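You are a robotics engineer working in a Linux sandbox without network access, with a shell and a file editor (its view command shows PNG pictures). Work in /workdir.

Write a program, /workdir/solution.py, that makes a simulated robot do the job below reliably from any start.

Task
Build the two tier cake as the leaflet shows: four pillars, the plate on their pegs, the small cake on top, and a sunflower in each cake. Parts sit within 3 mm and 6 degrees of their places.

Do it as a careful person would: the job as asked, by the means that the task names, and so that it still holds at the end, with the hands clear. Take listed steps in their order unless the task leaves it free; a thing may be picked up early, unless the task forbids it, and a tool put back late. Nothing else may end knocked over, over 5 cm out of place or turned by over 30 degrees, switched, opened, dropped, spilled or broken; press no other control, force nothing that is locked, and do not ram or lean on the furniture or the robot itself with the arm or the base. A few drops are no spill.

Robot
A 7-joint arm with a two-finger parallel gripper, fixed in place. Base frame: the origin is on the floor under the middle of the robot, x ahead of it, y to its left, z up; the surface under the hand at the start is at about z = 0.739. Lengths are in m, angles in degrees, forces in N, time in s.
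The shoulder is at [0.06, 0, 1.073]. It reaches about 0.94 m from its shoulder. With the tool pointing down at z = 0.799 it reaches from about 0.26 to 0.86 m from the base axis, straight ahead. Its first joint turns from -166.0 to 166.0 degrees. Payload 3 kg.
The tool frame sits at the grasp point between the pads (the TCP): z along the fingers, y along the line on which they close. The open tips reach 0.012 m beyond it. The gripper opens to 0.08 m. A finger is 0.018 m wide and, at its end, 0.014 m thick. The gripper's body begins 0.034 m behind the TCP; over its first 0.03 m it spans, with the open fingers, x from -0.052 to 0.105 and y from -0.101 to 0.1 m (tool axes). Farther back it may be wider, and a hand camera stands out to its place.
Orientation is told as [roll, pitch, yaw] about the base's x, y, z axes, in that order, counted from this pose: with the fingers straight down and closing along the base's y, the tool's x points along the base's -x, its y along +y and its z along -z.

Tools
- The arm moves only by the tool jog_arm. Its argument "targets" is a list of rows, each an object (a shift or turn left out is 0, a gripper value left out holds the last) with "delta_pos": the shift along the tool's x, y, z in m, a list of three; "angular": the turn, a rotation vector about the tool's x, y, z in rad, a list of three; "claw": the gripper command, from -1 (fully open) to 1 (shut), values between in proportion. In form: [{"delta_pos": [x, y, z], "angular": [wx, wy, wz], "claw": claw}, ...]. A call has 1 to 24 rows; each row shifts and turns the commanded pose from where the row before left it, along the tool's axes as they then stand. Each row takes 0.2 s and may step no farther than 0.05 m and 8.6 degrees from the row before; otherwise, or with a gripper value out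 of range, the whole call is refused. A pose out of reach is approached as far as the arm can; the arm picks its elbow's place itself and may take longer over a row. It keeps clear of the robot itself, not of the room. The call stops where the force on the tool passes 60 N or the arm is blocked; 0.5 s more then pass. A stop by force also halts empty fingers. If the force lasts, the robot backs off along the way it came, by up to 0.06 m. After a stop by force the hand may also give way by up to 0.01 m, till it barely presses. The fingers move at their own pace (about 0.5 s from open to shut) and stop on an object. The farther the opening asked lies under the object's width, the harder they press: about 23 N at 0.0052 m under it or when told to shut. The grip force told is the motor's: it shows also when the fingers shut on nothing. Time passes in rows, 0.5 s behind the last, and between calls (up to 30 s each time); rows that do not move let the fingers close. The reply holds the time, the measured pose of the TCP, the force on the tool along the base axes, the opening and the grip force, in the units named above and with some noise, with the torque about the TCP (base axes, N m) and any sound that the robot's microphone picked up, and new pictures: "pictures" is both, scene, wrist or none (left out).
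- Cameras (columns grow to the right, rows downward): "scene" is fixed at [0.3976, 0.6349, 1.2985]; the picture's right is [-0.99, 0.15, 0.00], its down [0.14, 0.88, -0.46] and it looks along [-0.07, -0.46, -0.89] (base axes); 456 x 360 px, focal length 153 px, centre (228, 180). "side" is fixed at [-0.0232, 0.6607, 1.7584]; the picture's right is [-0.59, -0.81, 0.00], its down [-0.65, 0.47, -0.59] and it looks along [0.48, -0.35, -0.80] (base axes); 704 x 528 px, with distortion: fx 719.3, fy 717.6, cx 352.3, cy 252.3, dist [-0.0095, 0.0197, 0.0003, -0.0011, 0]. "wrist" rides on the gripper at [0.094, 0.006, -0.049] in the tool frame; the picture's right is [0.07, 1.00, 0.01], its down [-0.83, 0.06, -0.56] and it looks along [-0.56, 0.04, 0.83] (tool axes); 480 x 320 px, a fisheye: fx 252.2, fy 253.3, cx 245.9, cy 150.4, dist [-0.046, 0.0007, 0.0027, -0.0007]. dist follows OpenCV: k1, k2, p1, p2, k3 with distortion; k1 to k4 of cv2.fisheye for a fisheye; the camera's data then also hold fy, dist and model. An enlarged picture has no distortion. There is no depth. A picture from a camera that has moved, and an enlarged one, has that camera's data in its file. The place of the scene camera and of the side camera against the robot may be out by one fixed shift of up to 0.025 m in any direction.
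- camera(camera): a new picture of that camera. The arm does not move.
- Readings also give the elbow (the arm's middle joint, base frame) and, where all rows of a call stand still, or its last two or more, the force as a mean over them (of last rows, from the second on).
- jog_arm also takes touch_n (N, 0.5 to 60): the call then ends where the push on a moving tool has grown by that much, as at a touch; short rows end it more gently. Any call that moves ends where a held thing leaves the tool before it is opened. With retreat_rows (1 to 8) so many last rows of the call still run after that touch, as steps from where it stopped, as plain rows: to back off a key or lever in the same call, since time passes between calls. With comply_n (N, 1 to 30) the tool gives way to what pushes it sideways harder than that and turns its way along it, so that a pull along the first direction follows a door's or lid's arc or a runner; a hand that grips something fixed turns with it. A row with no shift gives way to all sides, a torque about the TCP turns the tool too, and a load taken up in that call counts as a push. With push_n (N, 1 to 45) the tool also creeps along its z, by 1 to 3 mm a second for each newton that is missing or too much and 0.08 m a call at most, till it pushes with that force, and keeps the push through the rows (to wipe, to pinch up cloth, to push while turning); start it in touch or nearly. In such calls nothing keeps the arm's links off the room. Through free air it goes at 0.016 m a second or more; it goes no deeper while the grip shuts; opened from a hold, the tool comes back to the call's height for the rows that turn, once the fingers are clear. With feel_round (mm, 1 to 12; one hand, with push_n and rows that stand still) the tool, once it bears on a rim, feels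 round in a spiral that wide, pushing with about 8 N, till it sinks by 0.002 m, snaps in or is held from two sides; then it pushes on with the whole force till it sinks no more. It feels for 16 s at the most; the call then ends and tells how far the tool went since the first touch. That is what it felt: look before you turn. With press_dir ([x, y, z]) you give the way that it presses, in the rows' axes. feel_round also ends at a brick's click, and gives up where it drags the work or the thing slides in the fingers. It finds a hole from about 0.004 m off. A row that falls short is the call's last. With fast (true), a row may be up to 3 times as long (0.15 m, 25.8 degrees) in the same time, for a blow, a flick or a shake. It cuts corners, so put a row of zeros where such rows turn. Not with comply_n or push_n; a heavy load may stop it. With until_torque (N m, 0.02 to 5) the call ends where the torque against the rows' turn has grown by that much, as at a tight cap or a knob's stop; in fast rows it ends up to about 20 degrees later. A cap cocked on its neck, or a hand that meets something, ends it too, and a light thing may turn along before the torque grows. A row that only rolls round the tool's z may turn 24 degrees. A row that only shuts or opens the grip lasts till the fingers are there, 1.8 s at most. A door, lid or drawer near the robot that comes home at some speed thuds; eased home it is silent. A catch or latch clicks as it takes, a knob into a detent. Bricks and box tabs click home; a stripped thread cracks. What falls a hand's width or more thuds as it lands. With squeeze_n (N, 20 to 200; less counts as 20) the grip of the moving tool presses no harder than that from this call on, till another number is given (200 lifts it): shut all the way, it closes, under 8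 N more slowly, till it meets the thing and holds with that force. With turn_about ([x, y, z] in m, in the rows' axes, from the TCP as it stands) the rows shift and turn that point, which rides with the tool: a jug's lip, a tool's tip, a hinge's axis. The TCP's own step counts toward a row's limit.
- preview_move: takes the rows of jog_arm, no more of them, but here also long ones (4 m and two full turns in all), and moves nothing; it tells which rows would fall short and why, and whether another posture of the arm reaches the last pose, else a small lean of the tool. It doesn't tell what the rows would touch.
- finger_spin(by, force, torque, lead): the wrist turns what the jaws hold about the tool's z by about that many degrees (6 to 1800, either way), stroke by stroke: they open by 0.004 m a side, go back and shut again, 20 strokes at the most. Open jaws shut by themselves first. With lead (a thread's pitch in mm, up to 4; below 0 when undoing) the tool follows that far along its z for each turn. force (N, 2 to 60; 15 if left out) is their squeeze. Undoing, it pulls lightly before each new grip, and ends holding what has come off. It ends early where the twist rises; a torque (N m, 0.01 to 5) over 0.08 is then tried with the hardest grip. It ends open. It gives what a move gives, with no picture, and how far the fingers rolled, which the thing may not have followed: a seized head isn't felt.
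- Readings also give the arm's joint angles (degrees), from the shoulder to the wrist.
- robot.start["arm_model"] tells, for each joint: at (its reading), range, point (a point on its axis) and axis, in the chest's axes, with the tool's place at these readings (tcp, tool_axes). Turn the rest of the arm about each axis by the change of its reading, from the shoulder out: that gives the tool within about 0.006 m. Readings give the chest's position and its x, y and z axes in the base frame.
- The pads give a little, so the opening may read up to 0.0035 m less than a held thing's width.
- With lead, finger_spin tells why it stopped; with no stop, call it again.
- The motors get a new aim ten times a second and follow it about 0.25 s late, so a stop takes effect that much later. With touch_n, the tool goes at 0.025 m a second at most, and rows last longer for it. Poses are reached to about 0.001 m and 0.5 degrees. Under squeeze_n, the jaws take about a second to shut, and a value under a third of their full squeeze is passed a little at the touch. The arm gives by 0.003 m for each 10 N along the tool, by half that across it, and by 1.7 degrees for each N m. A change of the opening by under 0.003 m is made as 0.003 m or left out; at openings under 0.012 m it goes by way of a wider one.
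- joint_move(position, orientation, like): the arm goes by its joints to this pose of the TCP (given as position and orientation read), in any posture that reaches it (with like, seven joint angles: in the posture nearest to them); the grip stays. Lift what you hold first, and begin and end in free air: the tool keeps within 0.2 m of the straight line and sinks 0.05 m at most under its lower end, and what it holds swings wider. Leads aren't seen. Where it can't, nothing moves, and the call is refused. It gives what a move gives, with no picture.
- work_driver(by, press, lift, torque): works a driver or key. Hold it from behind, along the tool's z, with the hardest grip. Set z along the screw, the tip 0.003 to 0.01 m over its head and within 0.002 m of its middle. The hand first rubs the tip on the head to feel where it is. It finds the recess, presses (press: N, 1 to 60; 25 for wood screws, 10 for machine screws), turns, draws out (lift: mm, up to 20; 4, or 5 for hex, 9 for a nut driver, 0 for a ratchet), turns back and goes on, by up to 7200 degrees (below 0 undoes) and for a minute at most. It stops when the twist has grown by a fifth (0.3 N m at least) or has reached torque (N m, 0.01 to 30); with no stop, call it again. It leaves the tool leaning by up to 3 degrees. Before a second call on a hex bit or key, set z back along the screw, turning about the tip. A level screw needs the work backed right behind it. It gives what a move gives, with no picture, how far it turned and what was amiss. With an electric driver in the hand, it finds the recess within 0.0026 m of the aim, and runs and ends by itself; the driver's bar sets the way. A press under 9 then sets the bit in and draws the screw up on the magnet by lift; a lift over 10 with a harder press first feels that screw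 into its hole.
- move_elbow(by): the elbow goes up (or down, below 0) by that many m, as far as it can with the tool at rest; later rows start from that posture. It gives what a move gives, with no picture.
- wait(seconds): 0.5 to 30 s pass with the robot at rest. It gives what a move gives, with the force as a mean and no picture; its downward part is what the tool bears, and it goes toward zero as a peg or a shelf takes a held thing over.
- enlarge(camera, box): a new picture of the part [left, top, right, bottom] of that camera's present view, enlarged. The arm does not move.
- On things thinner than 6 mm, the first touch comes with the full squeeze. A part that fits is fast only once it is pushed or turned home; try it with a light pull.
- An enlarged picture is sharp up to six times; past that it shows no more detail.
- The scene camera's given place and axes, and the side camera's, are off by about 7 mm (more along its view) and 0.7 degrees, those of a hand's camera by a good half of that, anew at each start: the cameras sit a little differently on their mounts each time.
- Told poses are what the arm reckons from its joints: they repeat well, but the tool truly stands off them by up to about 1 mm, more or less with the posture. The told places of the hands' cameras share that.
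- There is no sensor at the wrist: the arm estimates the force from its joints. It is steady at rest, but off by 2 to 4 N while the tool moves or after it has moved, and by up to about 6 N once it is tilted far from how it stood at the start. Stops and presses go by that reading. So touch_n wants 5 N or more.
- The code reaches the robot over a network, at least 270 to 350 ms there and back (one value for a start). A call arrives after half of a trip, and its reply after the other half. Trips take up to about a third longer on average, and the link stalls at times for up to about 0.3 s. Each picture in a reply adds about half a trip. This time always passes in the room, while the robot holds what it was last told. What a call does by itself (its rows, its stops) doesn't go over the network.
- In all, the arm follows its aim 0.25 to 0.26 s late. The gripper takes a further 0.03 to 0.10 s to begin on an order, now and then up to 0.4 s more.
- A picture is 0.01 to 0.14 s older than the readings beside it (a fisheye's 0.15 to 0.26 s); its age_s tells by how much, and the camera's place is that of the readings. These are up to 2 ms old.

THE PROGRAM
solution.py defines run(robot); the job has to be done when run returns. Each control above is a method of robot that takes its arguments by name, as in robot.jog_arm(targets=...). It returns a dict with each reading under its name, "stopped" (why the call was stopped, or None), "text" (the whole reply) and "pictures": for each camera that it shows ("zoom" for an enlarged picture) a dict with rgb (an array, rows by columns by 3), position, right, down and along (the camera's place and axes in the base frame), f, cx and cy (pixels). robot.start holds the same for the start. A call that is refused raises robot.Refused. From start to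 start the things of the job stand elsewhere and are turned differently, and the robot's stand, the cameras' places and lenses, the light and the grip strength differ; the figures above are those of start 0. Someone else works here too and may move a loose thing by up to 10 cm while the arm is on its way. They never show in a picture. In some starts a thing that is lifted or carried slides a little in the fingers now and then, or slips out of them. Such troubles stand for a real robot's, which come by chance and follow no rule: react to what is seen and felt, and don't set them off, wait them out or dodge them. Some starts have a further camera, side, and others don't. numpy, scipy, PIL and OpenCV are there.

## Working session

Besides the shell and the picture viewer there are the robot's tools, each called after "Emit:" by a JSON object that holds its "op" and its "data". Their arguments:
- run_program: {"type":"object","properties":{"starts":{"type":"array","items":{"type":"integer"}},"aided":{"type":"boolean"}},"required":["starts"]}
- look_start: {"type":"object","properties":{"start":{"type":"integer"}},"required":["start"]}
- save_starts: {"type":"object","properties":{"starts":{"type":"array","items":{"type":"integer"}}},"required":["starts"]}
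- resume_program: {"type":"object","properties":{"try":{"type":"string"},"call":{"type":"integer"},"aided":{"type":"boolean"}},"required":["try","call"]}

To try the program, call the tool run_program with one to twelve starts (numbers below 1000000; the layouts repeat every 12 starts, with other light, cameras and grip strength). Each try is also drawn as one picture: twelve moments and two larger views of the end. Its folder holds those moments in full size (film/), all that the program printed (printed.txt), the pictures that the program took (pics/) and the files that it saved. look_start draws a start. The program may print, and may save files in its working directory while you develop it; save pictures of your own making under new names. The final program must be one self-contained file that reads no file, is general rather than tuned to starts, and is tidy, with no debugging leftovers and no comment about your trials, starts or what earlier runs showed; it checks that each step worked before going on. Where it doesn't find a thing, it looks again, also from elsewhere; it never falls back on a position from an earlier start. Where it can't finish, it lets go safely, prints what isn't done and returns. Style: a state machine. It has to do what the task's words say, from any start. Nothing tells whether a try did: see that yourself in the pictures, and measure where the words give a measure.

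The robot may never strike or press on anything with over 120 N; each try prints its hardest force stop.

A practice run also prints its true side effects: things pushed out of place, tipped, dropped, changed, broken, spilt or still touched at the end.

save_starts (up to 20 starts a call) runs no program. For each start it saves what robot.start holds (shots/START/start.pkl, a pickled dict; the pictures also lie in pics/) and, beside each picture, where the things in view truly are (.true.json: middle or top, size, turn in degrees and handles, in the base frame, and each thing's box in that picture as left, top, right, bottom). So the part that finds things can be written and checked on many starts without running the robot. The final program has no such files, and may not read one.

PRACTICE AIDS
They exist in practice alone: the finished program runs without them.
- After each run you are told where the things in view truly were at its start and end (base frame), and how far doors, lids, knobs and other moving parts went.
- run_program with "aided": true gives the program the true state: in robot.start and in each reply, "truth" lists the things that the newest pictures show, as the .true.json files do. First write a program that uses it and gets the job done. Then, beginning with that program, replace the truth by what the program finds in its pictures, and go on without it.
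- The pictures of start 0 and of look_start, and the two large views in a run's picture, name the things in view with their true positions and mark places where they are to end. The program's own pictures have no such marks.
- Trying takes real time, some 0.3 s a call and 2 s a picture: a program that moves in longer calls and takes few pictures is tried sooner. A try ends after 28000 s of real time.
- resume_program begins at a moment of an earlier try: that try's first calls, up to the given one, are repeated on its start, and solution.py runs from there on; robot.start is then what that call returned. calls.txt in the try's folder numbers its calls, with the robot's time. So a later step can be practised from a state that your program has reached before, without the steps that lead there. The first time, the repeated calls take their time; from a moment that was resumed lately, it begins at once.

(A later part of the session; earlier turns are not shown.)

View /tmp/m_scene.png

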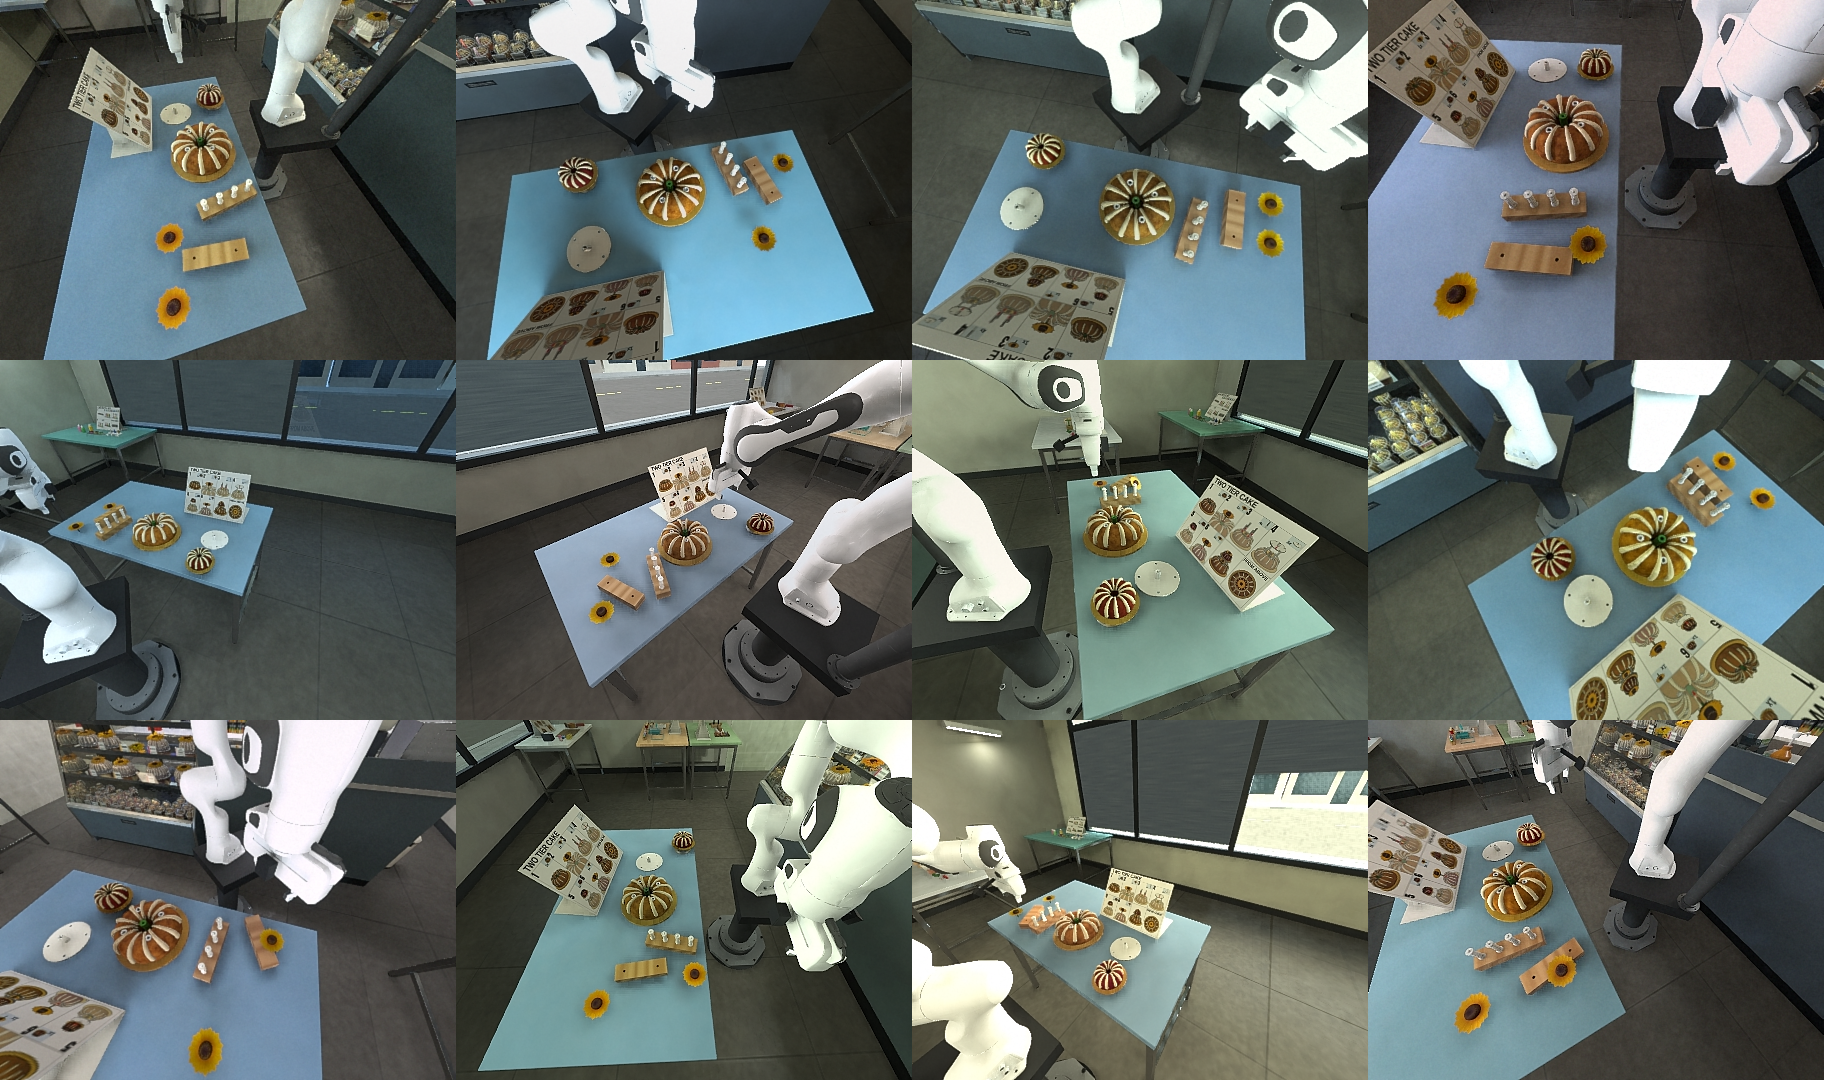

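View /tmp/m_side.png

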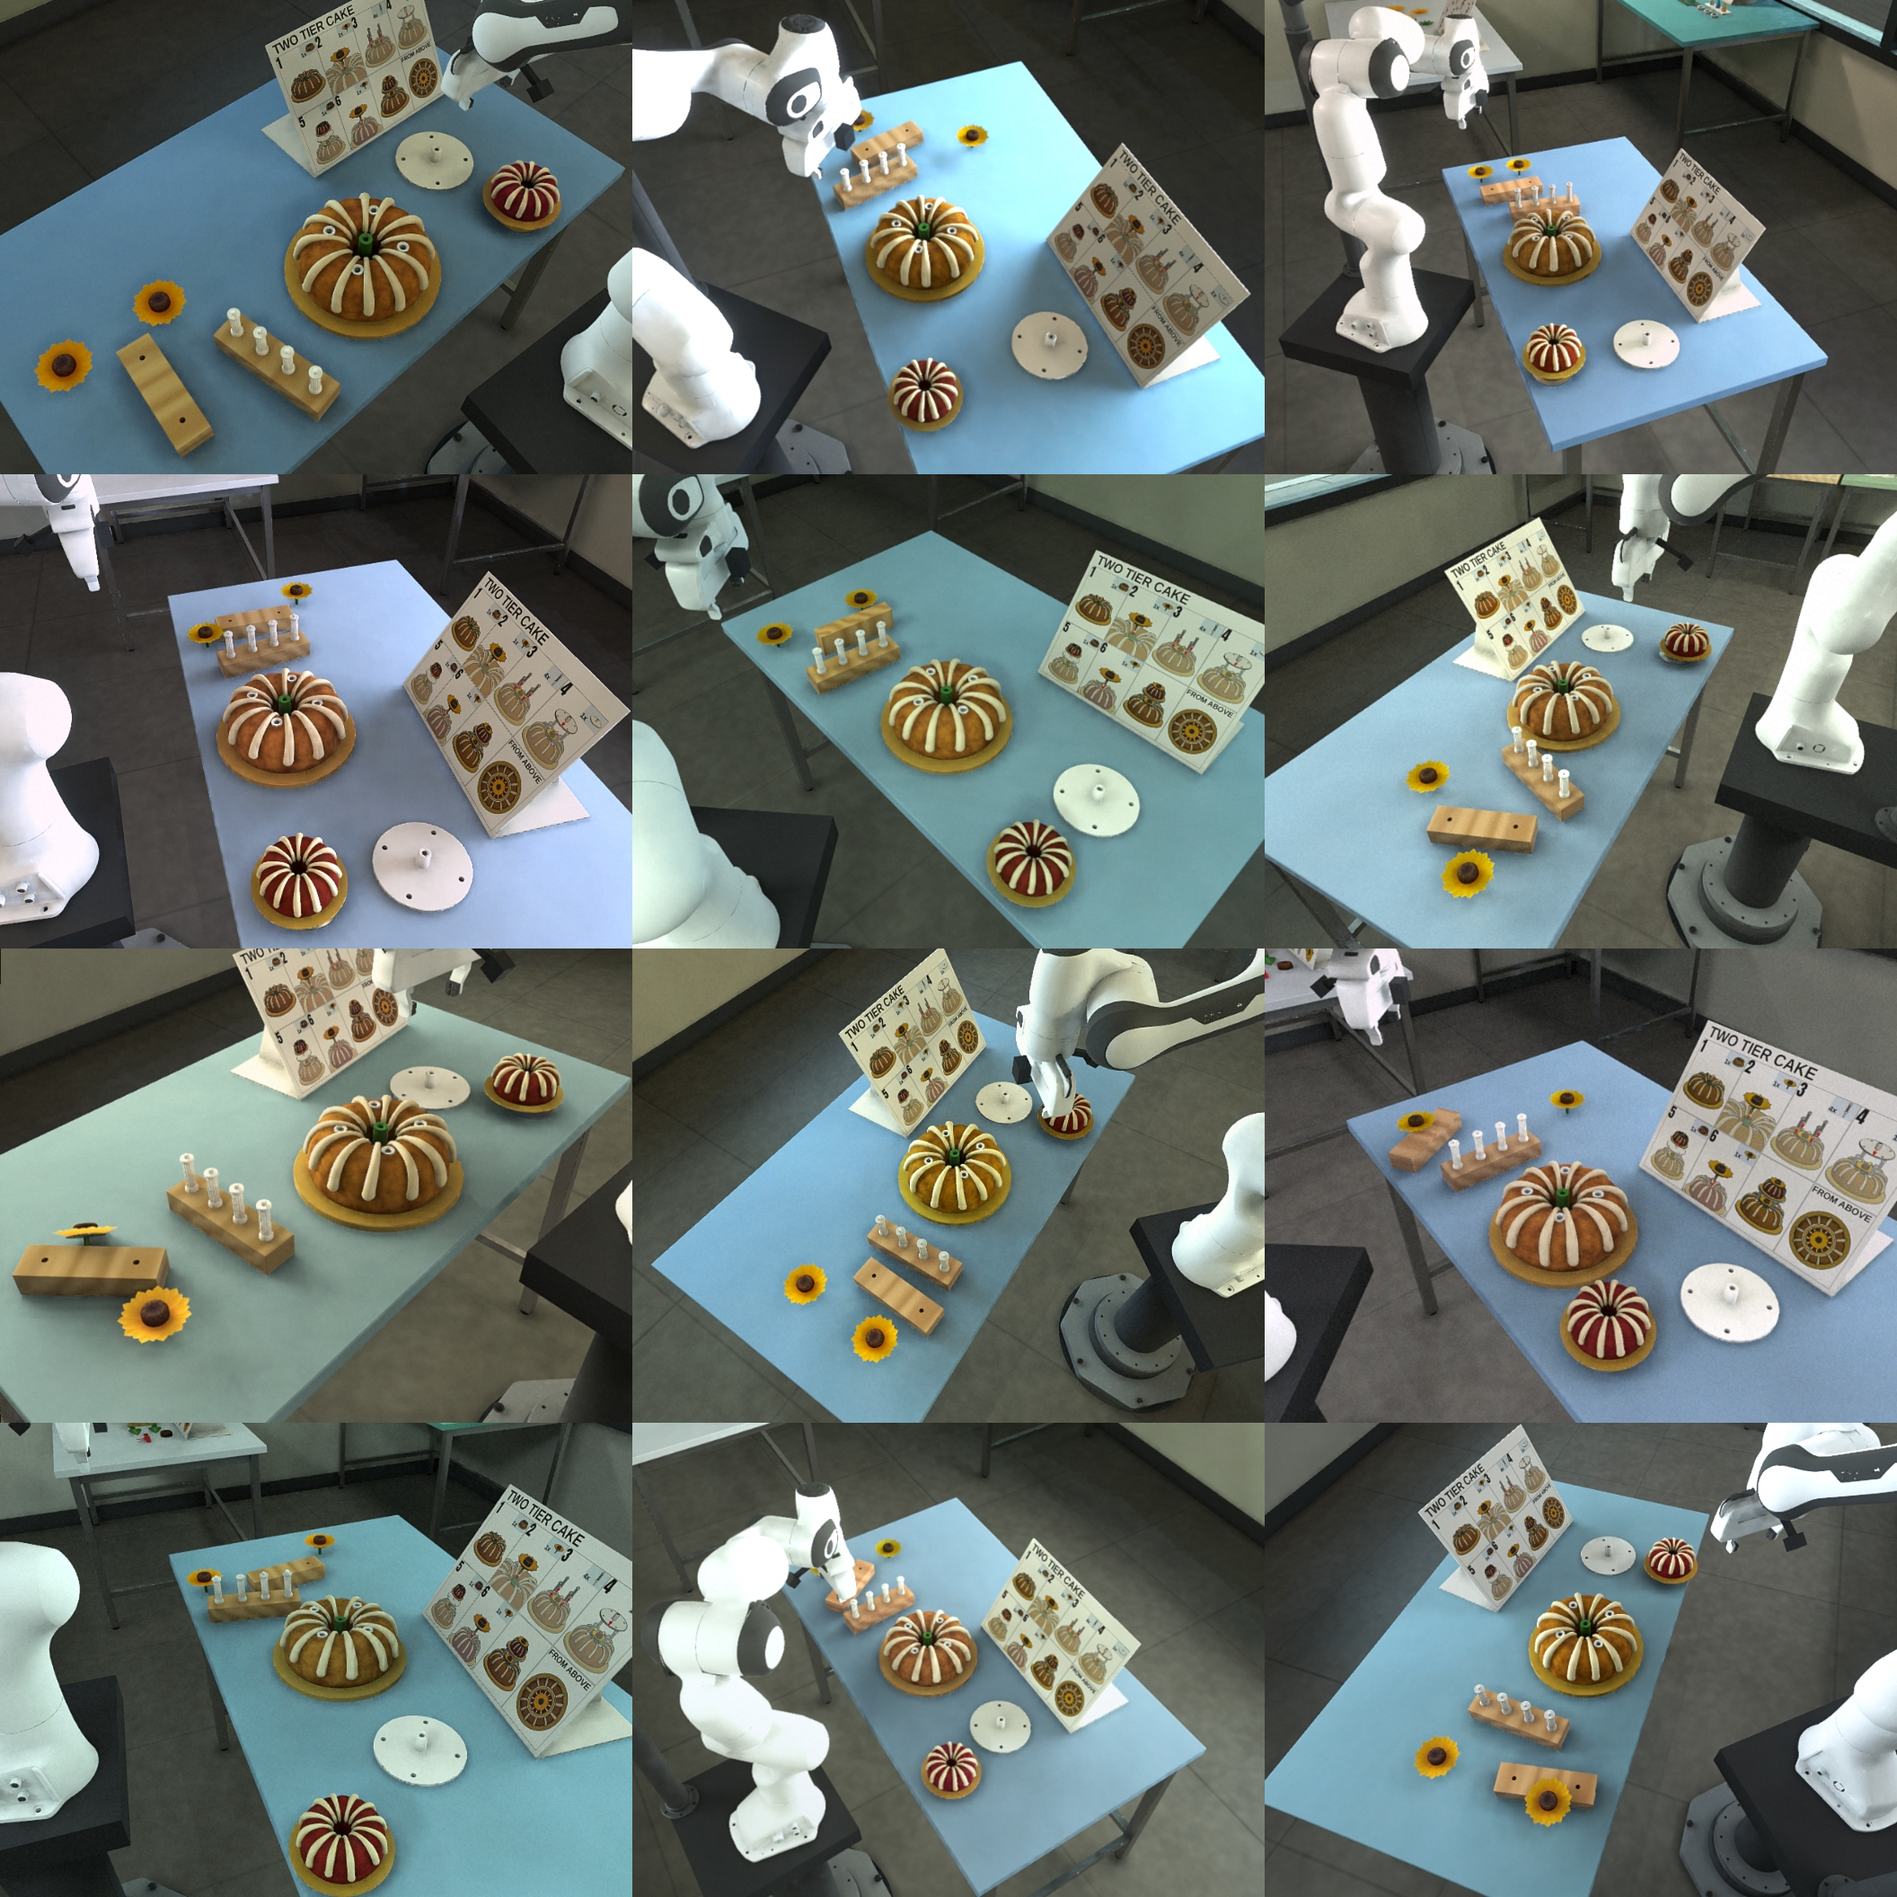

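```bash
cd /workdir && cat > solution.py <<'E'
import numpy as np
from PIL import Image
def run(robot):
    print(robot.start.get('truth'))
    print([a for a in dir(robot) if not a.startswith('_')])
    boxes={'leaf':[405,40,704,320],'l1':[440,80,590,200],'l2':[560,110,704,250],'l3':[410,160,560,280],'l4':[510,190,680,310],'cake':[240,190,420,350],'small':[320,320,440,440],'plate':[450,300,580,410],'pil':[190,130,310,240],'fl':[130,130,230,210],'fl2':[305,95,365,145]}
    for k,b in boxes.items():
        r=robot.enlarge(camera='side',box=b)
        p=r['pictures']['zoom']
        print(k,{a:v for a,v in p.items() if a!='rgb'},p['rgb'].shape,r['text'])
        Image.fromarray(p['rgb']).save(f'z_{k}.png')
E
```

```text
(no output)
```

Emit:
{"op": "run_program", "data": {"starts": [8], "aided": true}}

```text
start 8: the program ran to its end; ended at 8 s after 11 calls; force stops 0; side effects: none; picture: runs/002_start8/film.png
truly, at the start (base frame, m): large lemon ring cake middle [0.514, 0.272, 0.792], turned -135.0 degrees; white cake pillar middle [0.294, 0.403, 0.799], turned -131.0 degrees; white cake pillar middle [0.333, 0.436, 0.799], turned 141.0 degrees; white cake pillar middle [0.373, 0.469, 0.799], turned 125.0 degrees; white cake pillar middle [0.412, 0.502, 0.799], turned 166.0 degrees; sunflower pick middle [0.171, 0.545, 0.775], turned 42.0 degrees; white separator plate middle [0.792, 0.125, 0.764], turned -57.0 degrees; red velvet top tier middle [0.598, 0.046, 0.802], turned 180.0 degrees; sunflower pick middle [0.494, 0.665, 0.771], turned -103.0 degrees; flower block middle [0.197, 0.519, 0.764], turned -19.0 degrees; pillar block middle [0.353, 0.453, 0.764], turned -50.0 degrees
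truly, at the end (base frame, m): large lemon ring cake middle [0.514, 0.272, 0.792], turned -135.0 degrees; white cake pillar middle [0.294, 0.403, 0.799], turned -131.0 degrees; white cake pillar middle [0.333, 0.436, 0.799], turned 141.0 degrees; white cake pillar middle [0.373, 0.469, 0.799], turned 125.0 degrees; white cake pillar middle [0.412, 0.502, 0.799], turned 166.0 degrees; sunflower pick middle [0.171, 0.545, 0.775], turned 42.0 degrees; white separator plate middle [0.792, 0.125, 0.764], turned -57.0 degrees; red velvet top tier middle [0.598, 0.046, 0.802], turned 180.0 degrees; sunflower pick middle [0.494, 0.665, 0.771], turned -103.0 degrees; flower block middle [0.197, 0.519, 0.764], turned -19.0 degrees; pillar block middle [0.353, 0.453, 0.764], turned -50.0 degrees
 -639.4, 'cy': 570.2, 'age_s': 0.116} (525, 704, 3) 3.77 times; it has an f, cx and cy of its own
l3 {'position': array([ 0.5786, -0.4314,  1.4719]), 'right': array([0.9986, 0.0532, 0.    ]), 'down': array([ 0.0345, -0.6478, -0.761 ]), 'along': array([-0.0405,  0.7599, -0.6488]), 'f': 2648.3, 'cx': -228.4, 'cy': 447.7, 'age_s': 0.127} (525, 704, 3) 4.38 times; it has an f, cx and cy of its own
l4 {'position': array([ 0.5786, -0.4314,  1.4719]), 'right': array([0.9986, 0.0532, 0.    ]), 'down': array([ 0.0345, -0.6478, -0.761 ]), 'along': array([-0.0405,  0.7599, -0.6488]), 'f': 2551.2, 'cx': -664.5, 'cy': 314.2, 'age_s': 0.118} (525, 704, 3) 4.22 times; it has an f, cx and cy of its own
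cake {'position': array([ 0.5786, -0.4314,  1.4719]), 'right': array([0.9986, 0.0532, 0.    ]), 'down': array([ 0.0345, -0.6478, -0.761 ]), 'along': array([-0.0405,  0.7599, -0.6488]), 'f': 1983.6, 'cx': 424.0, 'cy': 237.3, 'age_s': 0.109} (525, 704, 3) 3.28 times; it has an f, cx and cy of its own
small {'position': array([ 0.5786, -0.4314,  1.4719]), 'right': array([0.9986, 0.0532, 0.    ]), 'down': array([ 0.0345, -0.6478, -0.761 ]), 'along': array([-0.0405,  0.7599, -0.6488]), 'f': 2650.2, 'cx': 229.3, 'cy': -252.4, 'age_s': 0.113} (525, 704, 3) 4.38 times; it has an f, cx and cy of its own
plate {'position': array([ 0.5786, -0.4314,  1.4719]), 'right': array([0.9986, 0.0532, 0.    ]), 'down': array([ 0.0345, -0.6478, -0.761 ]), 'along': array([-0.0405,  0.7599, -0.6488]), 'f': 2890.6, 'cx': -423.7, 'cy': -179.3, 'age_s': 0.124} (525, 704, 3) 4.78 times; it has an f, cx and cy of its own
pil {'position': array([ 0.5786, -0.4314,  1.4719]), 'right': array([0.9986, 0.0532, 0.    ]), 'down': array([ 0.0345, -0.6478, -0.761 ]), 'along': array([-0.0405,  0.7599, -0.6488]), 'f': 2890.6, 'cx': 838.9, 'cy': 631.5, 'age_s': 0.118} (525, 704, 3) 4.78 times; it has an f, cx and cy of its own
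fl {'position': array([ 0.5786, -0.4314,  1.4719]), 'right': array([0.9986, 0.0532, 0.    ]), 'down': array([ 0.0345, -0.6478, -0.761 ]), 'along': array([-0.0405,  0.7599, -0.6488]), 'f': 3971.2, 'cx': 1478.3, 'cy': 867.1, 'age_s': 0.126} (525, 704, 3) 6.57 times; it has an f, cx and cy of its own
fl2 {'position': array([ 0.5786, -0.4314,  1.4719]), 'right': array([0.9986, 0.0532, 0.    ]), 'down': array([ 0.0345, -0.6478, -0.761 ]), 'along': array([-0.0405,  0.7599, -0.6488]), 'f': 6383.7, 'cx': 531.4, 'cy': 1762.3, 'age_s': 0.127} (525, 704, 3) 10.56 times; it has an f, cx and cy of its own
```

```bash
cd /workdir && ls -R runs/002_start8 | head -70; head -c 3500 runs/002_start8/printed.txt; cat runs/002_start8/calls.txt; mkdir -p tools; cat > tools/mont.py <<'E'
import sys
from PIL import Image, ImageDraw
# usage: mont.py out ncols width files...
out,n,W=sys.argv[1],int(sys.argv[2]),int(sys.argv[3])
fs=sys.argv[4:]
ims=[Image.open(f).convert('RGB') for f in fs]
ims=[im.resize((W,int(im.height*W/im.width)),Image.LANCZOS) for im in ims]
h=max(i.height for i in ims)
M=Image.new('RGB',(W*n,h*((len(ims)+n-1)//n)))
for i,im in enumerate(ims):
    ImageDraw.Draw(im).text((3,3),'/'.join(fs[i].split('/')[-3:])[-40:],fill=(255,0,255))
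    M.paste(im,((i%n)*W,(i//n)*h))
M.save(out)
E
python3 tools/mont.py /tmp/a.png 2 800 runs/002_start8/z_l[1-4].png; python3 tools/mont.py /tmp/b.png 3 640 runs/002_start8/z_{cake,small,plate,pil,fl,fl2}.png
```

```text
runs/002_start8:
calls.txt
film
film.png
pics
printed.txt
solution.py
z_cake.png
z_fl.png
z_fl2.png
z_l1.png
z_l2.png
z_l3.png
z_l4.png
z_leaf.png
z_pil.png
z_plate.png
z_small.png

runs/002_start8/film:
00_0s.png
01_0s.png
02_0s.png
03_5s.png
04_5s.png
05_5s.png
06_5s.png
07_5s.png
08_5s.png
09_8s.png
10_8s.png
11_8s.png

runs/002_start8/pics:
000_scene.json
000_scene.png
000_side.json
000_side.png
000_wrist.json
000_wrist.png
001_zoom.json
001_zoom.png
002_zoom.json
002_zoom.png
003_zoom.json
003_zoom.png
004_zoom.json
004_zoom.png
005_zoom.json
005_zoom.png
006_zoom.json
006_zoom.png
007_zoom.json
007_zoom.png
008_zoom.json
008_zoom.png
010_zoom.json
010_zoom.png
011_zoom.json
011_zoom.png
012_zoom.json
012_zoom.png
[{'name': 'large lemon ring cake', 'centre': [0.514, 0.272, 0.792], 'size': [0.271, 0.271, 0.094], 'yaw': -135.0, 'tilt': 0, 'foot_top_z': [0.746, 0.839]}, {'name': 'white cake pillar', 'centre': [0.294, 0.403, 0.799], 'size': [0.02, 0.02, 0.096], 'yaw': -131.0, 'tilt': 0, 'foot_top_z': [0.751, 0.847]}, {'name': 'white cake pillar', 'centre': [0.333, 0.436, 0.799], 'size': [0.02, 0.02, 0.096], 'yaw': 141.0, 'tilt': 0, 'foot_top_z': [0.751, 0.847]}, {'name': 'white cake pillar', 'centre': [0.373, 0.469, 0.799], 'size': [0.02, 0.02, 0.096], 'yaw': 125.0, 'tilt': 0, 'foot_top_z': [0.751, 0.847]}, {'name': 'white cake pillar', 'centre': [0.412, 0.502, 0.799], 'size': [0.02, 0.02, 0.096], 'yaw': 166.0, 'tilt': 0, 'foot_top_z': [0.751, 0.847]}, {'name': 'sunflower pick', 'centre': [0.171, 0.545, 0.775], 'size': [0.084, 0.08, 0.051], 'yaw': 42.0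, 'tilt': 3, 'foot_top_z': [0.747, 0.803]}, {'name': 'white separator plate', 'centre': [0.792, 0.125, 0.764], 'size': [0.153, 0.153, 0.036], 'yaw': -57.0, 'tilt': 0, 'foot_top_z': [0.746, 0.782]}, {'name': 'red velvet top tier', 'centre': [0.598, 0.046, 0.802], 'size': [0.142, 0.142, 0.055], 'yaw': 180.0, 'tilt': 0, 'foot_top_z': [0.774, 0.829]}, {'name': 'sunflower pick', 'centre': [0.494, 0.665, 0.771], 'size': [0.084, 0.08, 0.051], 'yaw': -103.0, 'tilt': 0, 'foot_top_z': [0.746, 0.796]}, {'name': 'flower block', 'centre': [0.197, 0.519, 0.764], 'size': [0.056, 0.187, 0.037], 'yaw': -19.0, 'tilt': 180, 'foot_top_z': [0.746, 0.783]}, {'name': 'pillar block', 'centre': [0.353, 0.453, 0.764], 'size': [0.056, 0.206, 0.037], 'yaw': -50.0, 'tilt': 0, 'foot_top_z': [0.746, 0.783]}]
['Refused', 'start']
leaf {'position': array([ 0.5786, -0.4314,  1.4719]), 'right': array([0.9986, 0.0532, 0.    ]), 'down': array([ 0.0345, -0.6478, -0.761 ]), 'along': array([-0.0405,  0.7599, -0.6488]), 'f': 1138.4, 'cx': 33.3, 'cy': 416.3, 'age_s': 0.135} (525, 704, 3) 1.88 times; it has an f, cx and cy of its own
l1 {'position': array([ 0.5786, -0.4314,  1.4719]), 'right': array([0.9986, 0.0532, 0.    ]), 'down': array([ 0.0345, -0.6478, -0.761 ]), 'along': array([-0.0405,  0.7599, -0.6488]), 'f': 2651.9, 'cx': -358.8, 'cy': 796.3, 'age_s': 0.125} (525, 704, 3) 4.39 times; it has an f, cx and cy of its own
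l2 {'position': array([ 0.5786, -0.4314,  1.4719]), 'right': array([0.9986, 0.0532, 0.    ]), 'down': array([ 0.0345, -0.6478, -0.761 ]), 'along': array([-0.0405,  0.7599, -0.6488]), 'f': 2280.2, 'cx': -639.4, 'cy': 570.2, 'age_s': 0.116} (525, 704, 3) 3.77 times; it has an f, cx and cy of its own
l3 {'position': array([ 0.5786, -0.4314,  1.4719]), 'right': array([0.9986, 0.0532, 0.    ]), 'down': array([ 0.0345, -0.6478, -0.761 ]), 'along': array([-0.0405,  0.7599, -0.6488]), 'f': 2648.3, 'cx': -228.4, 'cy': 447.7, 'age_s': 0.127} (525, 704, 3) 4.38 times; it has an f, cx and cy of its own
l4 {'position': array([ 0.5786, -0.4314,  1.4719]), 'right': array([0.9986, 0.0532, 0.    ]), 'down': array([ 0.0345, -0.6478, -0.761 ]), 'along': array([-0.0405,  0.7599, -0.6488]), 'f': 2551.2, 'cx': -664.5, 'cy': 314.2, 'age_s': 0.118} (525, 704, 3) 4.22 times; it has an f, cx and cy of its own
cake {'position': array([ 0.5786, -0.4314,  1.4719]), 'right': array([0.9986, 0.0532, 0.    ]), 'down': array([ 0.0345, -0.6478, -0.761 ]), 'along': array([-0.0405,  0.7599, -0.6488]), 'f': 1983.6, 'cx': 424.0, 'cy': 237.3, 'age_s': 0.109} (525, 704, 3) 3.28 times; it has an f, cx and cy of its own
small {'position': array([ 0.5786, -0.4314,  1 0.2 s enlarge
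2 0.9 s enlarge
3 1.7 s enlarge
4 2.5 s enlarge
5 3.2 s enlarge
6 4.0 s enlarge
7 4.8 s enlarge
8 5.5 s enlarge
9 6.2 s enlarge
10 7.0 s enlarge
11 7.8 s enlarge
```

View /tmp/a.png

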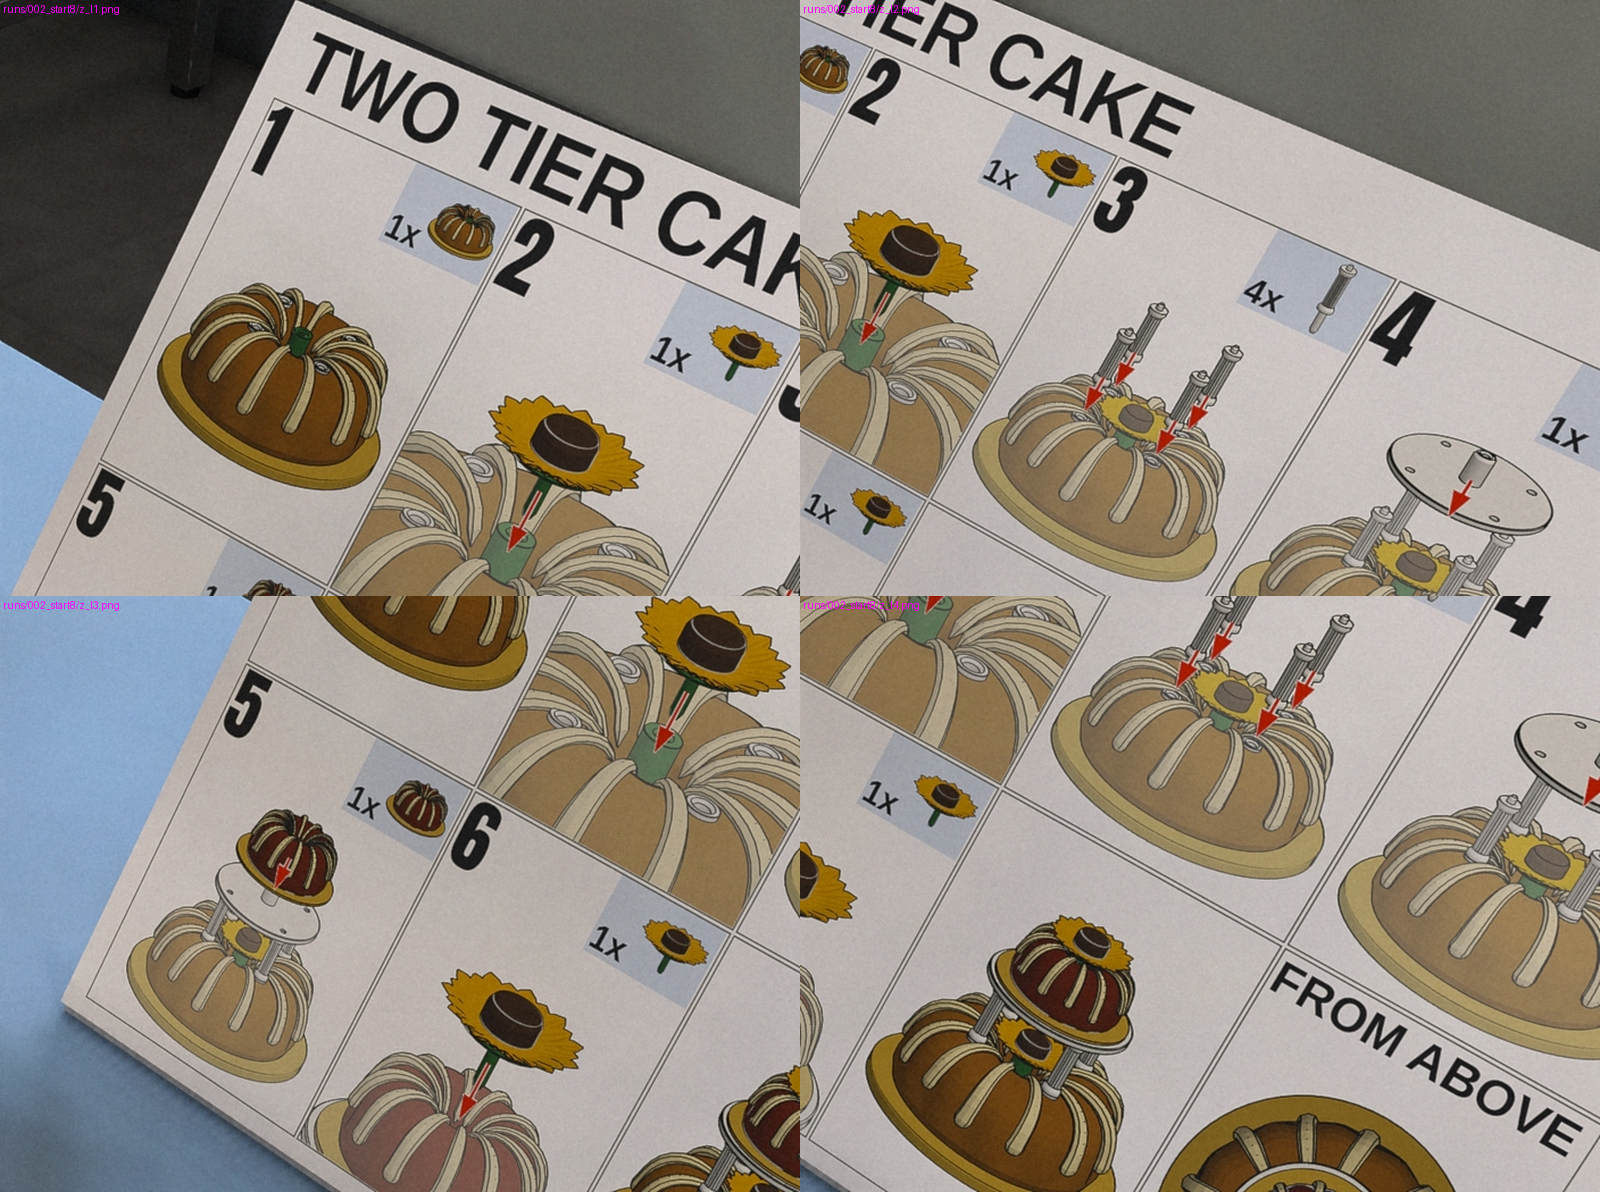

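View /tmp/b.png

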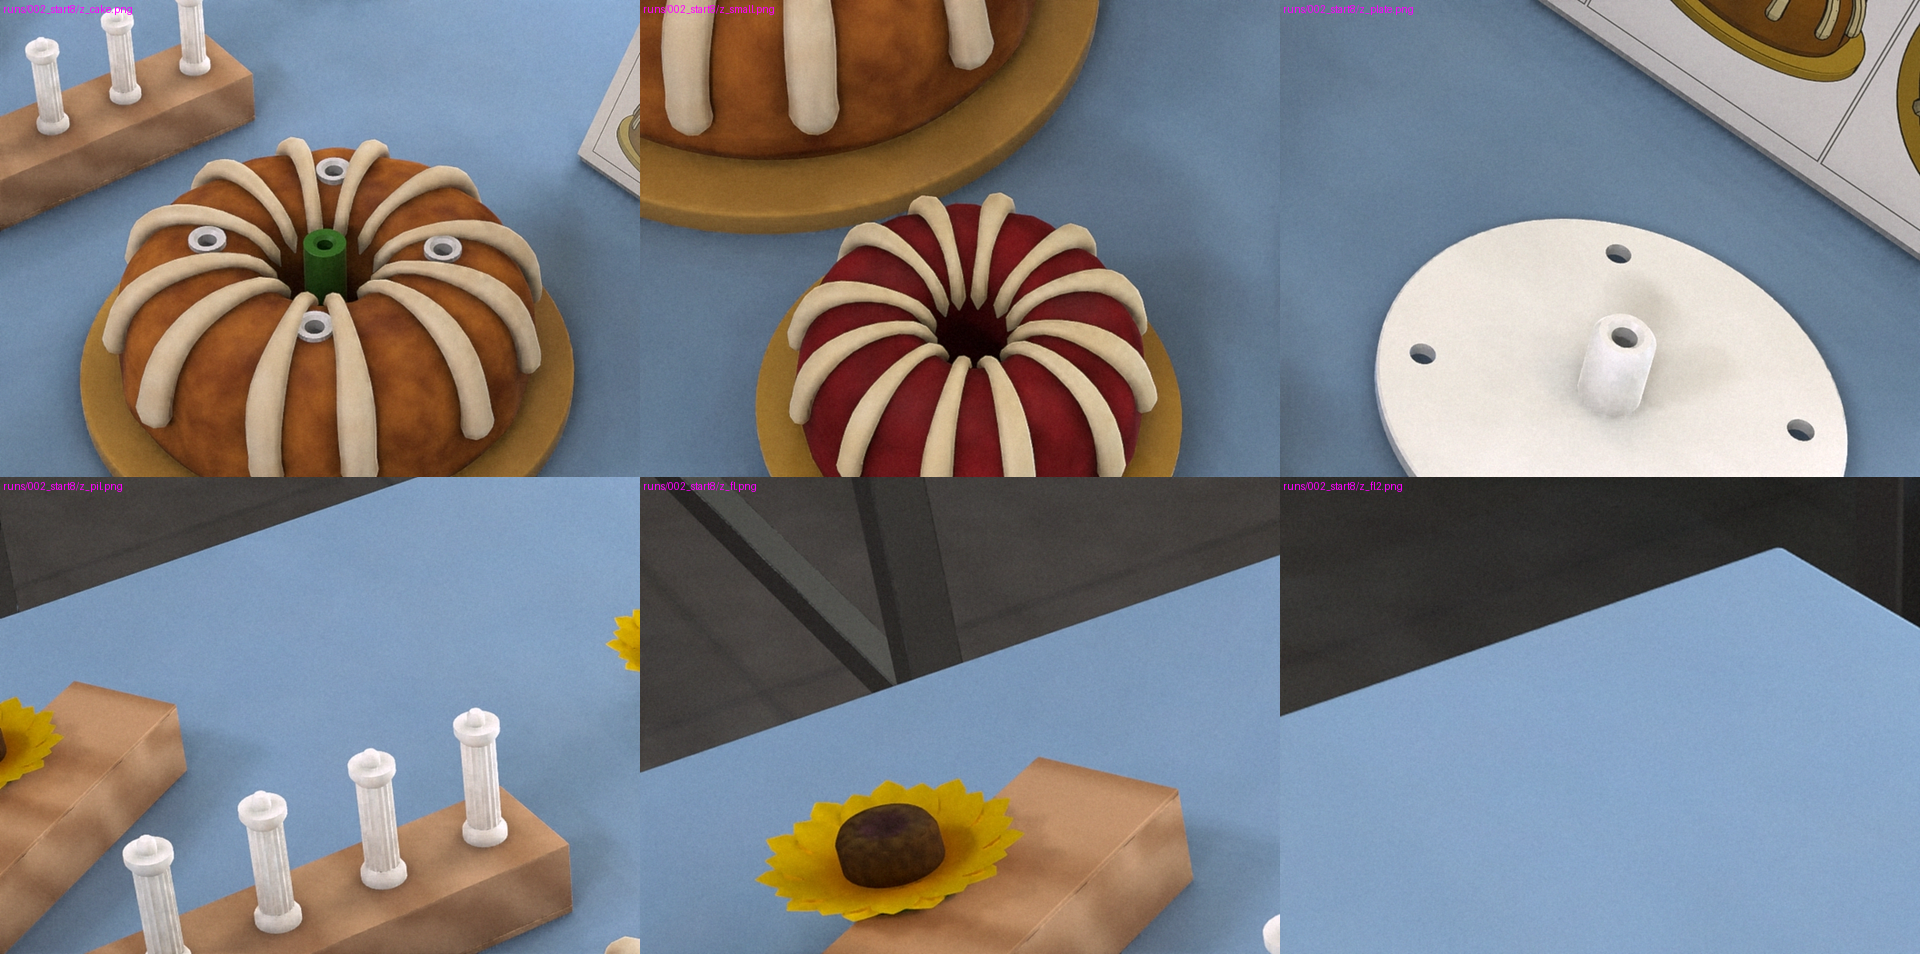

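Emit:
{"op": "save_starts", "data": {"starts": [12,13,14,15,16,17,18,19,20,21,22,23,30,31,32,35,42,43,44,47]}}

```text
shots/12: start.pkl, pics/000_scene.true.json, pics/000_wrist.true.json, pics/000_side.true.json
shots/13: start.pkl, pics/000_scene.true.json, pics/000_wrist.true.json, pics/000_side.true.json
shots/14: start.pkl, pics/000_scene.true.json, pics/000_wrist.true.json, pics/000_side.true.json
shots/15: start.pkl, pics/000_scene.true.json, pics/000_wrist.true.json, pics/000_side.true.json
shots/16: start.pkl, pics/000_scene.true.json, pics/000_wrist.true.json, pics/000_side.true.json
shots/17: start.pkl, pics/000_scene.true.json, pics/000_wrist.true.json, pics/000_side.true.json
shots/18: start.pkl, pics/000_scene.true.json, pics/000_wrist.true.json, pics/000_side.true.json
shots/19: start.pkl, pics/000_scene.true.json, pics/000_wrist.true.json, pics/000_side.true.json
shots/20: start.pkl, pics/000_scene.true.json, pics/000_wrist.true.json, pics/000_side.true.json
shots/21: start.pkl, pics/000_scene.true.json, pics/000_wrist.true.json, pics/000_side.true.json
shots/22: start.pkl, pics/000_scene.true.json, pics/000_wrist.true.json, pics/000_side.true.json
shots/23: start.pkl, pics/000_scene.true.json, pics/000_wrist.true.json, pics/000_side.true.json
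shots/30: start.pkl, pics/000_scene.true.json, pics/000_wrist.true.json, pics/000_side.true.json
shots/31: start.pkl, pics/000_scene.true.json, pics/000_wrist.true.json, pics/000_side.true.json
shots/32: start.pkl, pics/000_scene.true.json, pics/000_wrist.true.json, pics/000_side.true.json
shots/35: start.pkl, pics/000_scene.true.json, pics/000_wrist.true.json, pics/000_side.true.json
shots/42: start.pkl, pics/000_scene.true.json, pics/000_wrist.true.json, pics/000_side.true.json
shots/43: start.pkl, pics/000_scene.true.json, pics/000_wrist.true.json, pics/000_side.true.json
shots/44: start.pkl, pics/000_scene.true.json, pics/000_wrist.true.json, pics/000_side.true.json
shots/47: start.pkl, pics/000_scene.true.json, pics/000_wrist.true.json, pics/000_side.true.json
```

```bash
cd /workdir && cat > tools/summ.py <<'E'
import json,pickle,glob,os,sys
import numpy as np
ss=sorted([int(x) for x in os.listdir('shots')],key=lambda s:(s%12,s))
for s in ss:
    d=pickle.load(open(f'shots/{s}/start.pkl','rb'))
    seen={}
    for f in sorted(glob.glob(f'shots/{s}/pics/*.true.json')):
        for t in json.load(open(f))['things']:
            seen[(t['name'],tuple(t['centre']))]=t
    o=f"{s%12:2d} {s:3d} {'S' if 'side' in d['pictures'] else '-'} "
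    for n in('large','sunfl','white sep','red v'):
        for t in sorted(seen.values(),key=lambda t:t['centre']):
            if t['name'].startswith(n):
                o+=f" {n[:3]} {t['centre'][0]:.3f},{t['centre'][1]:.3f}"+(f" T{t['tilt']}" if t['tilt'] else '')+(f" sz{t['size'][0]} y{t['yaw']:.0f}" if n=='large' else '')
    print(o)
E
python3 tools/summ.py
```

```text
 0   0 S  lar 0.454,0.202 sz0.286 y-96 sun 0.571,0.720 sun 0.585,0.542 whi 0.575,-0.087 red 0.386,-0.138
 0  12 S  lar 0.454,0.202 sz0.286 y-96 sun 0.571,0.720 sun 0.585,0.542 whi 0.575,-0.087 red 0.386,-0.138
 1   1 S  lar 0.258,0.486 sz0.271 y-120 sun -0.081,0.785 sun 0.217,0.854 whi 0.593,0.378 red 0.416,0.163
 1  13 S  lar 0.258,0.486 sz0.271 y-120 sun -0.081,0.785 sun 0.218,0.854 whi 0.593,0.377 red 0.416,0.163
 2   2 S  lar 0.326,0.396 sz0.283 y-67 sun -0.034,0.696 sun 0.070,0.779 whi 0.664,0.132 red 0.470,0.007
 2  14 S  lar 0.326,0.396 sz0.283 y-67 sun -0.034,0.696 sun 0.070,0.779 whi 0.664,0.132 red 0.470,0.007
 3   3 S  lar 0.509,0.147 sz0.28 y-76 sun 0.422,0.501 sun 0.691,0.610 whi 0.621,-0.211 red 0.422,-0.186
 3  15 S  lar 0.509,0.147 sz0.28 y-76 sun 0.422,0.501 sun 0.691,0.610 whi 0.621,-0.211 red 0.422,-0.186
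 4   4 S  lar 0.343,0.462 sz0.27 y-9 sun -0.078,0.668 sun 0.096,0.822 whi 0.629,0.292 red 0.505,0.143
 4  16 S  lar 0.342,0.462 sz0.27 y-9 sun -0.078,0.668 sun 0.095,0.822 whi 0.629,0.292 red 0.505,0.143
 5   5 S  lar 0.560,0.161 sz0.275 y-82 sun 0.484,0.630 sun 0.686,0.495 whi 0.608,-0.203 red 0.374,-0.219
 5  17 S  lar 0.560,0.161 sz0.275 y-82 sun 0.484,0.630 sun 0.686,0.495 whi 0.608,-0.203 red 0.374,-0.219
 6   6 S  lar 0.436,0.236 sz0.276 y-172 sun 0.400,0.672 sun 0.597,0.667 T47 whi 0.549,-0.029 red 0.396,-0.114
 6  18 S  lar 0.436,0.236 sz0.276 y-172 sun 0.400,0.672 sun 0.595,0.670 T47 whi 0.549,-0.029 red 0.396,-0.114
 6  30 S  lar 0.436,0.236 sz0.276 y-172 sun 0.400,0.672 sun 0.594,0.671 T47 whi 0.549,-0.029 red 0.396,-0.114
 6  42 S  lar 0.436,0.236 sz0.276 y-172 sun 0.400,0.672 sun 0.596,0.669 T47 whi 0.549,-0.029 red 0.396,-0.114
 7   7 S  lar 0.566,-0.349 sz0.289 y-128 sun 0.812,0.024 sun 0.942,-0.121 whi 0.370,-0.570 red 0.230,-0.453
 7  19 S  lar 0.566,-0.350 sz0.289 y-128 sun 0.812,0.024 sun 0.942,-0.121 whi 0.369,-0.570 red 0.230,-0.453
 7  31 S  lar 0.566,-0.350 sz0.289 y-128 sun 0.812,0.024 sun 0.942,-0.121 whi 0.369,-0.570 red 0.230,-0.453
 7  43 S  lar 0.566,-0.349 sz0.289 y-128 sun 0.812,0.024 sun 0.942,-0.121 whi 0.370,-0.570 red 0.230,-0.453
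 8   8 S  lar 0.514,0.272 sz0.271 y-135 sun 0.171,0.545 T3 sun 0.494,0.665 whi 0.792,0.125 red 0.598,0.046
 8  20 S  lar 0.514,0.272 sz0.271 y-135 sun 0.171,0.545 T3 sun 0.493,0.665 whi 0.792,0.126 red 0.598,0.046
 8  32 S  lar 0.514,0.272 sz0.271 y-135 sun 0.171,0.545 T2 sun 0.494,0.665 whi 0.792,0.125 red 0.598,0.046
 8  44 S  lar 0.514,0.272 sz0.271 y-135 sun 0.171,0.545 T3 sun 0.494,0.665 whi 0.792,0.125 red 0.598,0.046
 9   9 S  lar 0.595,0.141 sz0.269 y-98 sun 0.376,0.478 sun 0.695,0.581 whi 0.636,-0.137 red 0.447,-0.283
 9  21 S  lar 0.595,0.140 sz0.269 y-98 sun 0.376,0.477 sun 0.695,0.580 whi 0.636,-0.138 red 0.446,-0.283
10  10 S  lar 0.577,0.217 sz0.281 y-110 sun 0.481,0.674 sun 0.692,0.633 whi 0.608,-0.085 red 0.420,-0.134
10  22 S  lar 0.577,0.217 sz0.281 y-110 sun 0.481,0.674 sun 0.693,0.633 whi 0.608,-0.086 red 0.420,-0.135
11  11 S  lar 0.525,0.382 sz0.287 y50 sun 0.190,0.596 T4 sun 0.363,0.776 whi 0.808,0.196 red 0.682,0.059
11  23 S  lar 0.525,0.382 sz0.287 y50 sun 0.190,0.596 T4 sun 0.363,0.776 whi 0.808,0.196 red 0.682,0.059
11  35 S  lar 0.525,0.382 sz0.287 y50 sun 0.190,0.596 T3 sun 0.363,0.776 whi 0.808,0.196 red 0.682,0.059
11  47 S  lar 0.525,0.382 sz0.287 y50 sun 0.190,0.596 T2 sun 0.363,0.776 whi 0.808,0.196 red 0.682,0.059
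```

```bash
cd /workdir && mkdir -p dev && cat > dev/base.py <<'E'
import numpy as np, cv2, pickle
from scipy.spatial.transform import Rotation as Rot
DOWN=np.diag([-1.,1.,-1.])
def rv(v): return Rot.from_rotvec(v).as_matrix()
def rz(d): return rv([0,0,np.radians(d)])
def ry(d): return rv([0,np.radians(d),0])
def rx(d): return rv([np.radians(d),0,0])
def V(*a): return np.array(a,float)
def bearing(p): return np.degrees(np.arctan2(p[1],p[0]-0.06))
class Arm:
    def __init__(s,robot):
        s.r=robot; s.take(robot.start); s.claw=-1.; s.n=0; s.log=[]
    def take(s,r):
        s.last=r
        if 'position' in r:
            s.st=r
            s.p=np.array(r['position'],float); s.R=Rot.from_euler('xyz',r['orientation'],degrees=True).as_matrix()@DOWN
        return r
    def rows(s,p,R,step=0.04,turn=8.):
        n=int(max(1,np.ceil(np.linalg.norm(p-s.p)/step),np.ceil(np.degrees(Rot.from_matrix(s.R.T@R).magnitude())/turn)))
        w=Rot.from_matrix(s.R.T@R).as_rotvec()/n; d=(p-s.p)/n
        out=[];Rc=s.R
        for i in range(n):
            out.append({'delta_pos':(Rc.T@d).tolist(),'angular':w.tolist()}); Rc=Rc@rv(w)
        return out
    def move(s,p,R=None,step=0.04,turn=8.,tag='',**kw):
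        p=np.array(p,float); R=s.R if R is None else R
        rows=s.rows(p,R,step,turn)
        for i in range(0,len(rows),24):
            r=s.take(s.r.jog_arm(targets=rows[i:i+24],**kw))
            if r['stopped']: break
        s.show(tag+' err %s %.2f'%(np.round((s.p-p)*1e3,1),np.degrees(Rot.from_matrix(s.R.T@R).magnitude())))
        return r
    def show(s,tag):
        r=s.st
        extra=[l for l in r['text'].split('\n') if l.split(':')[0] not in r]
        print(tag,'t',r['clock'],r['position'],r['orientation'],'F',r['wrist_force'],'M',r['moment'],'gap',r['finger_gap'],r['gripper_force'],'q',r['joint angles'],r['stopped'],extra)
    def grip(s,gap,**kw):
        r=s.take(s.r.jog_arm(targets=[{'claw':float(np.clip(1-gap/0.04,-1,1))}],**kw)); s.show('grip %.4f'%gap); return r
    def pic(s,name,cam='wrist',box=None):
        r=s.r.camera(camera=cam) if box is None else s.r.enlarge(camera=cam,box=[int(b) for b in box])
        p=list(r['pictures'].values())[0]
        cv2.imwrite(name+'.png',p['rgb'][...,::-1])
        pickle.dump(dict(p,tool_p=s.p,tool_R=s.R,truth=r.get('truth')),open(name+'.pkl','wb'))
        print('pic',name,p['rgb'].shape,{k:v for k,v in p.items() if k!='rgb'},r['text'][:80])
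        return r
    def zoom_at(s,name,cam,P,half):
        c=s.r.start['pictures'][cam]; d=np.array(P)-c['position']
        z=d@c['along']; u=c['cx']+c['f']*(d@c['right'])/z; v=c['cy']+c['f']*(d@c['down'])/z; h=c['f']*half/z
        H,W=c['rgb'].shape[:2]
        return s.pic(name,cam,[max(u-h,0),max(v-h*.75,0),min(u+h,W),min(v+h*.75,H)])
def things(r,name): return [t for t in r['truth'] if name in t['name']]
E
cat > dev/e1.py <<'E'
def run(robot):
    a=Arm(robot); T=robot.start
    c=np.array(things(T,'large')[0]['centre']); top=things(T,'large')[0]['foot_top_z'][1]
    b=bearing(c)
    a.move(V(c[0],c[1],top+0.2),rz(b)@DOWN)
    a.move(V(c[0],c[1],top+0.2),rz(b)@DOWN)
    a.take(robot.jog_arm(targets=[{}])); a.show('zero')
    a.take(robot.wait(seconds=1)); a.show('wait')
    a.pic('hi')
    a.pic('hi_z','wrist',[0,0,480,320])
    for k,y in enumerate((-60,30,120)):
        a.move(V(c[0],c[1],top+0.1),rz(b+y)@DOWN)
        a.pic(f'c{k}')
        a.pic(f'cz{k}','wrist',[90,50,390,250])
        a.take(robot.wait(seconds=0.5)); a.show('wait')
    a.pic(f'czz','wrist',[200,120,290,180])
    a.move(V(c[0],c[1],top+0.15),rz(b)@DOWN)
    for nm,key in (('pil','white cake pillar'),('fl','sunflower'),('pl','separator'),('sm','red velvet')):
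        t=min(things(T,key),key=lambda t:np.hypot(*t['centre'][:2])); p=np.array(t['centre'])
        a.move(V(p[0],p[1],top+0.15),rz(bearing(p))@DOWN)
        a.move(V(p[0],p[1],t['foot_top_z'][1]+0.09),rz(bearing(p))@DOWN)
        a.pic(nm); a.pic(nm+'z','wrist',[90,50,390,250])
        a.move(V(p[0],p[1],top+0.15),rz(bearing(p))@DOWN)
    a.grip(0.0)
    a.pic('shut'); a.pic('shutz','wrist',[150,200,330,320])
E
cat dev/base.py dev/e1.py > solution.py
```

```text
(no output)
```

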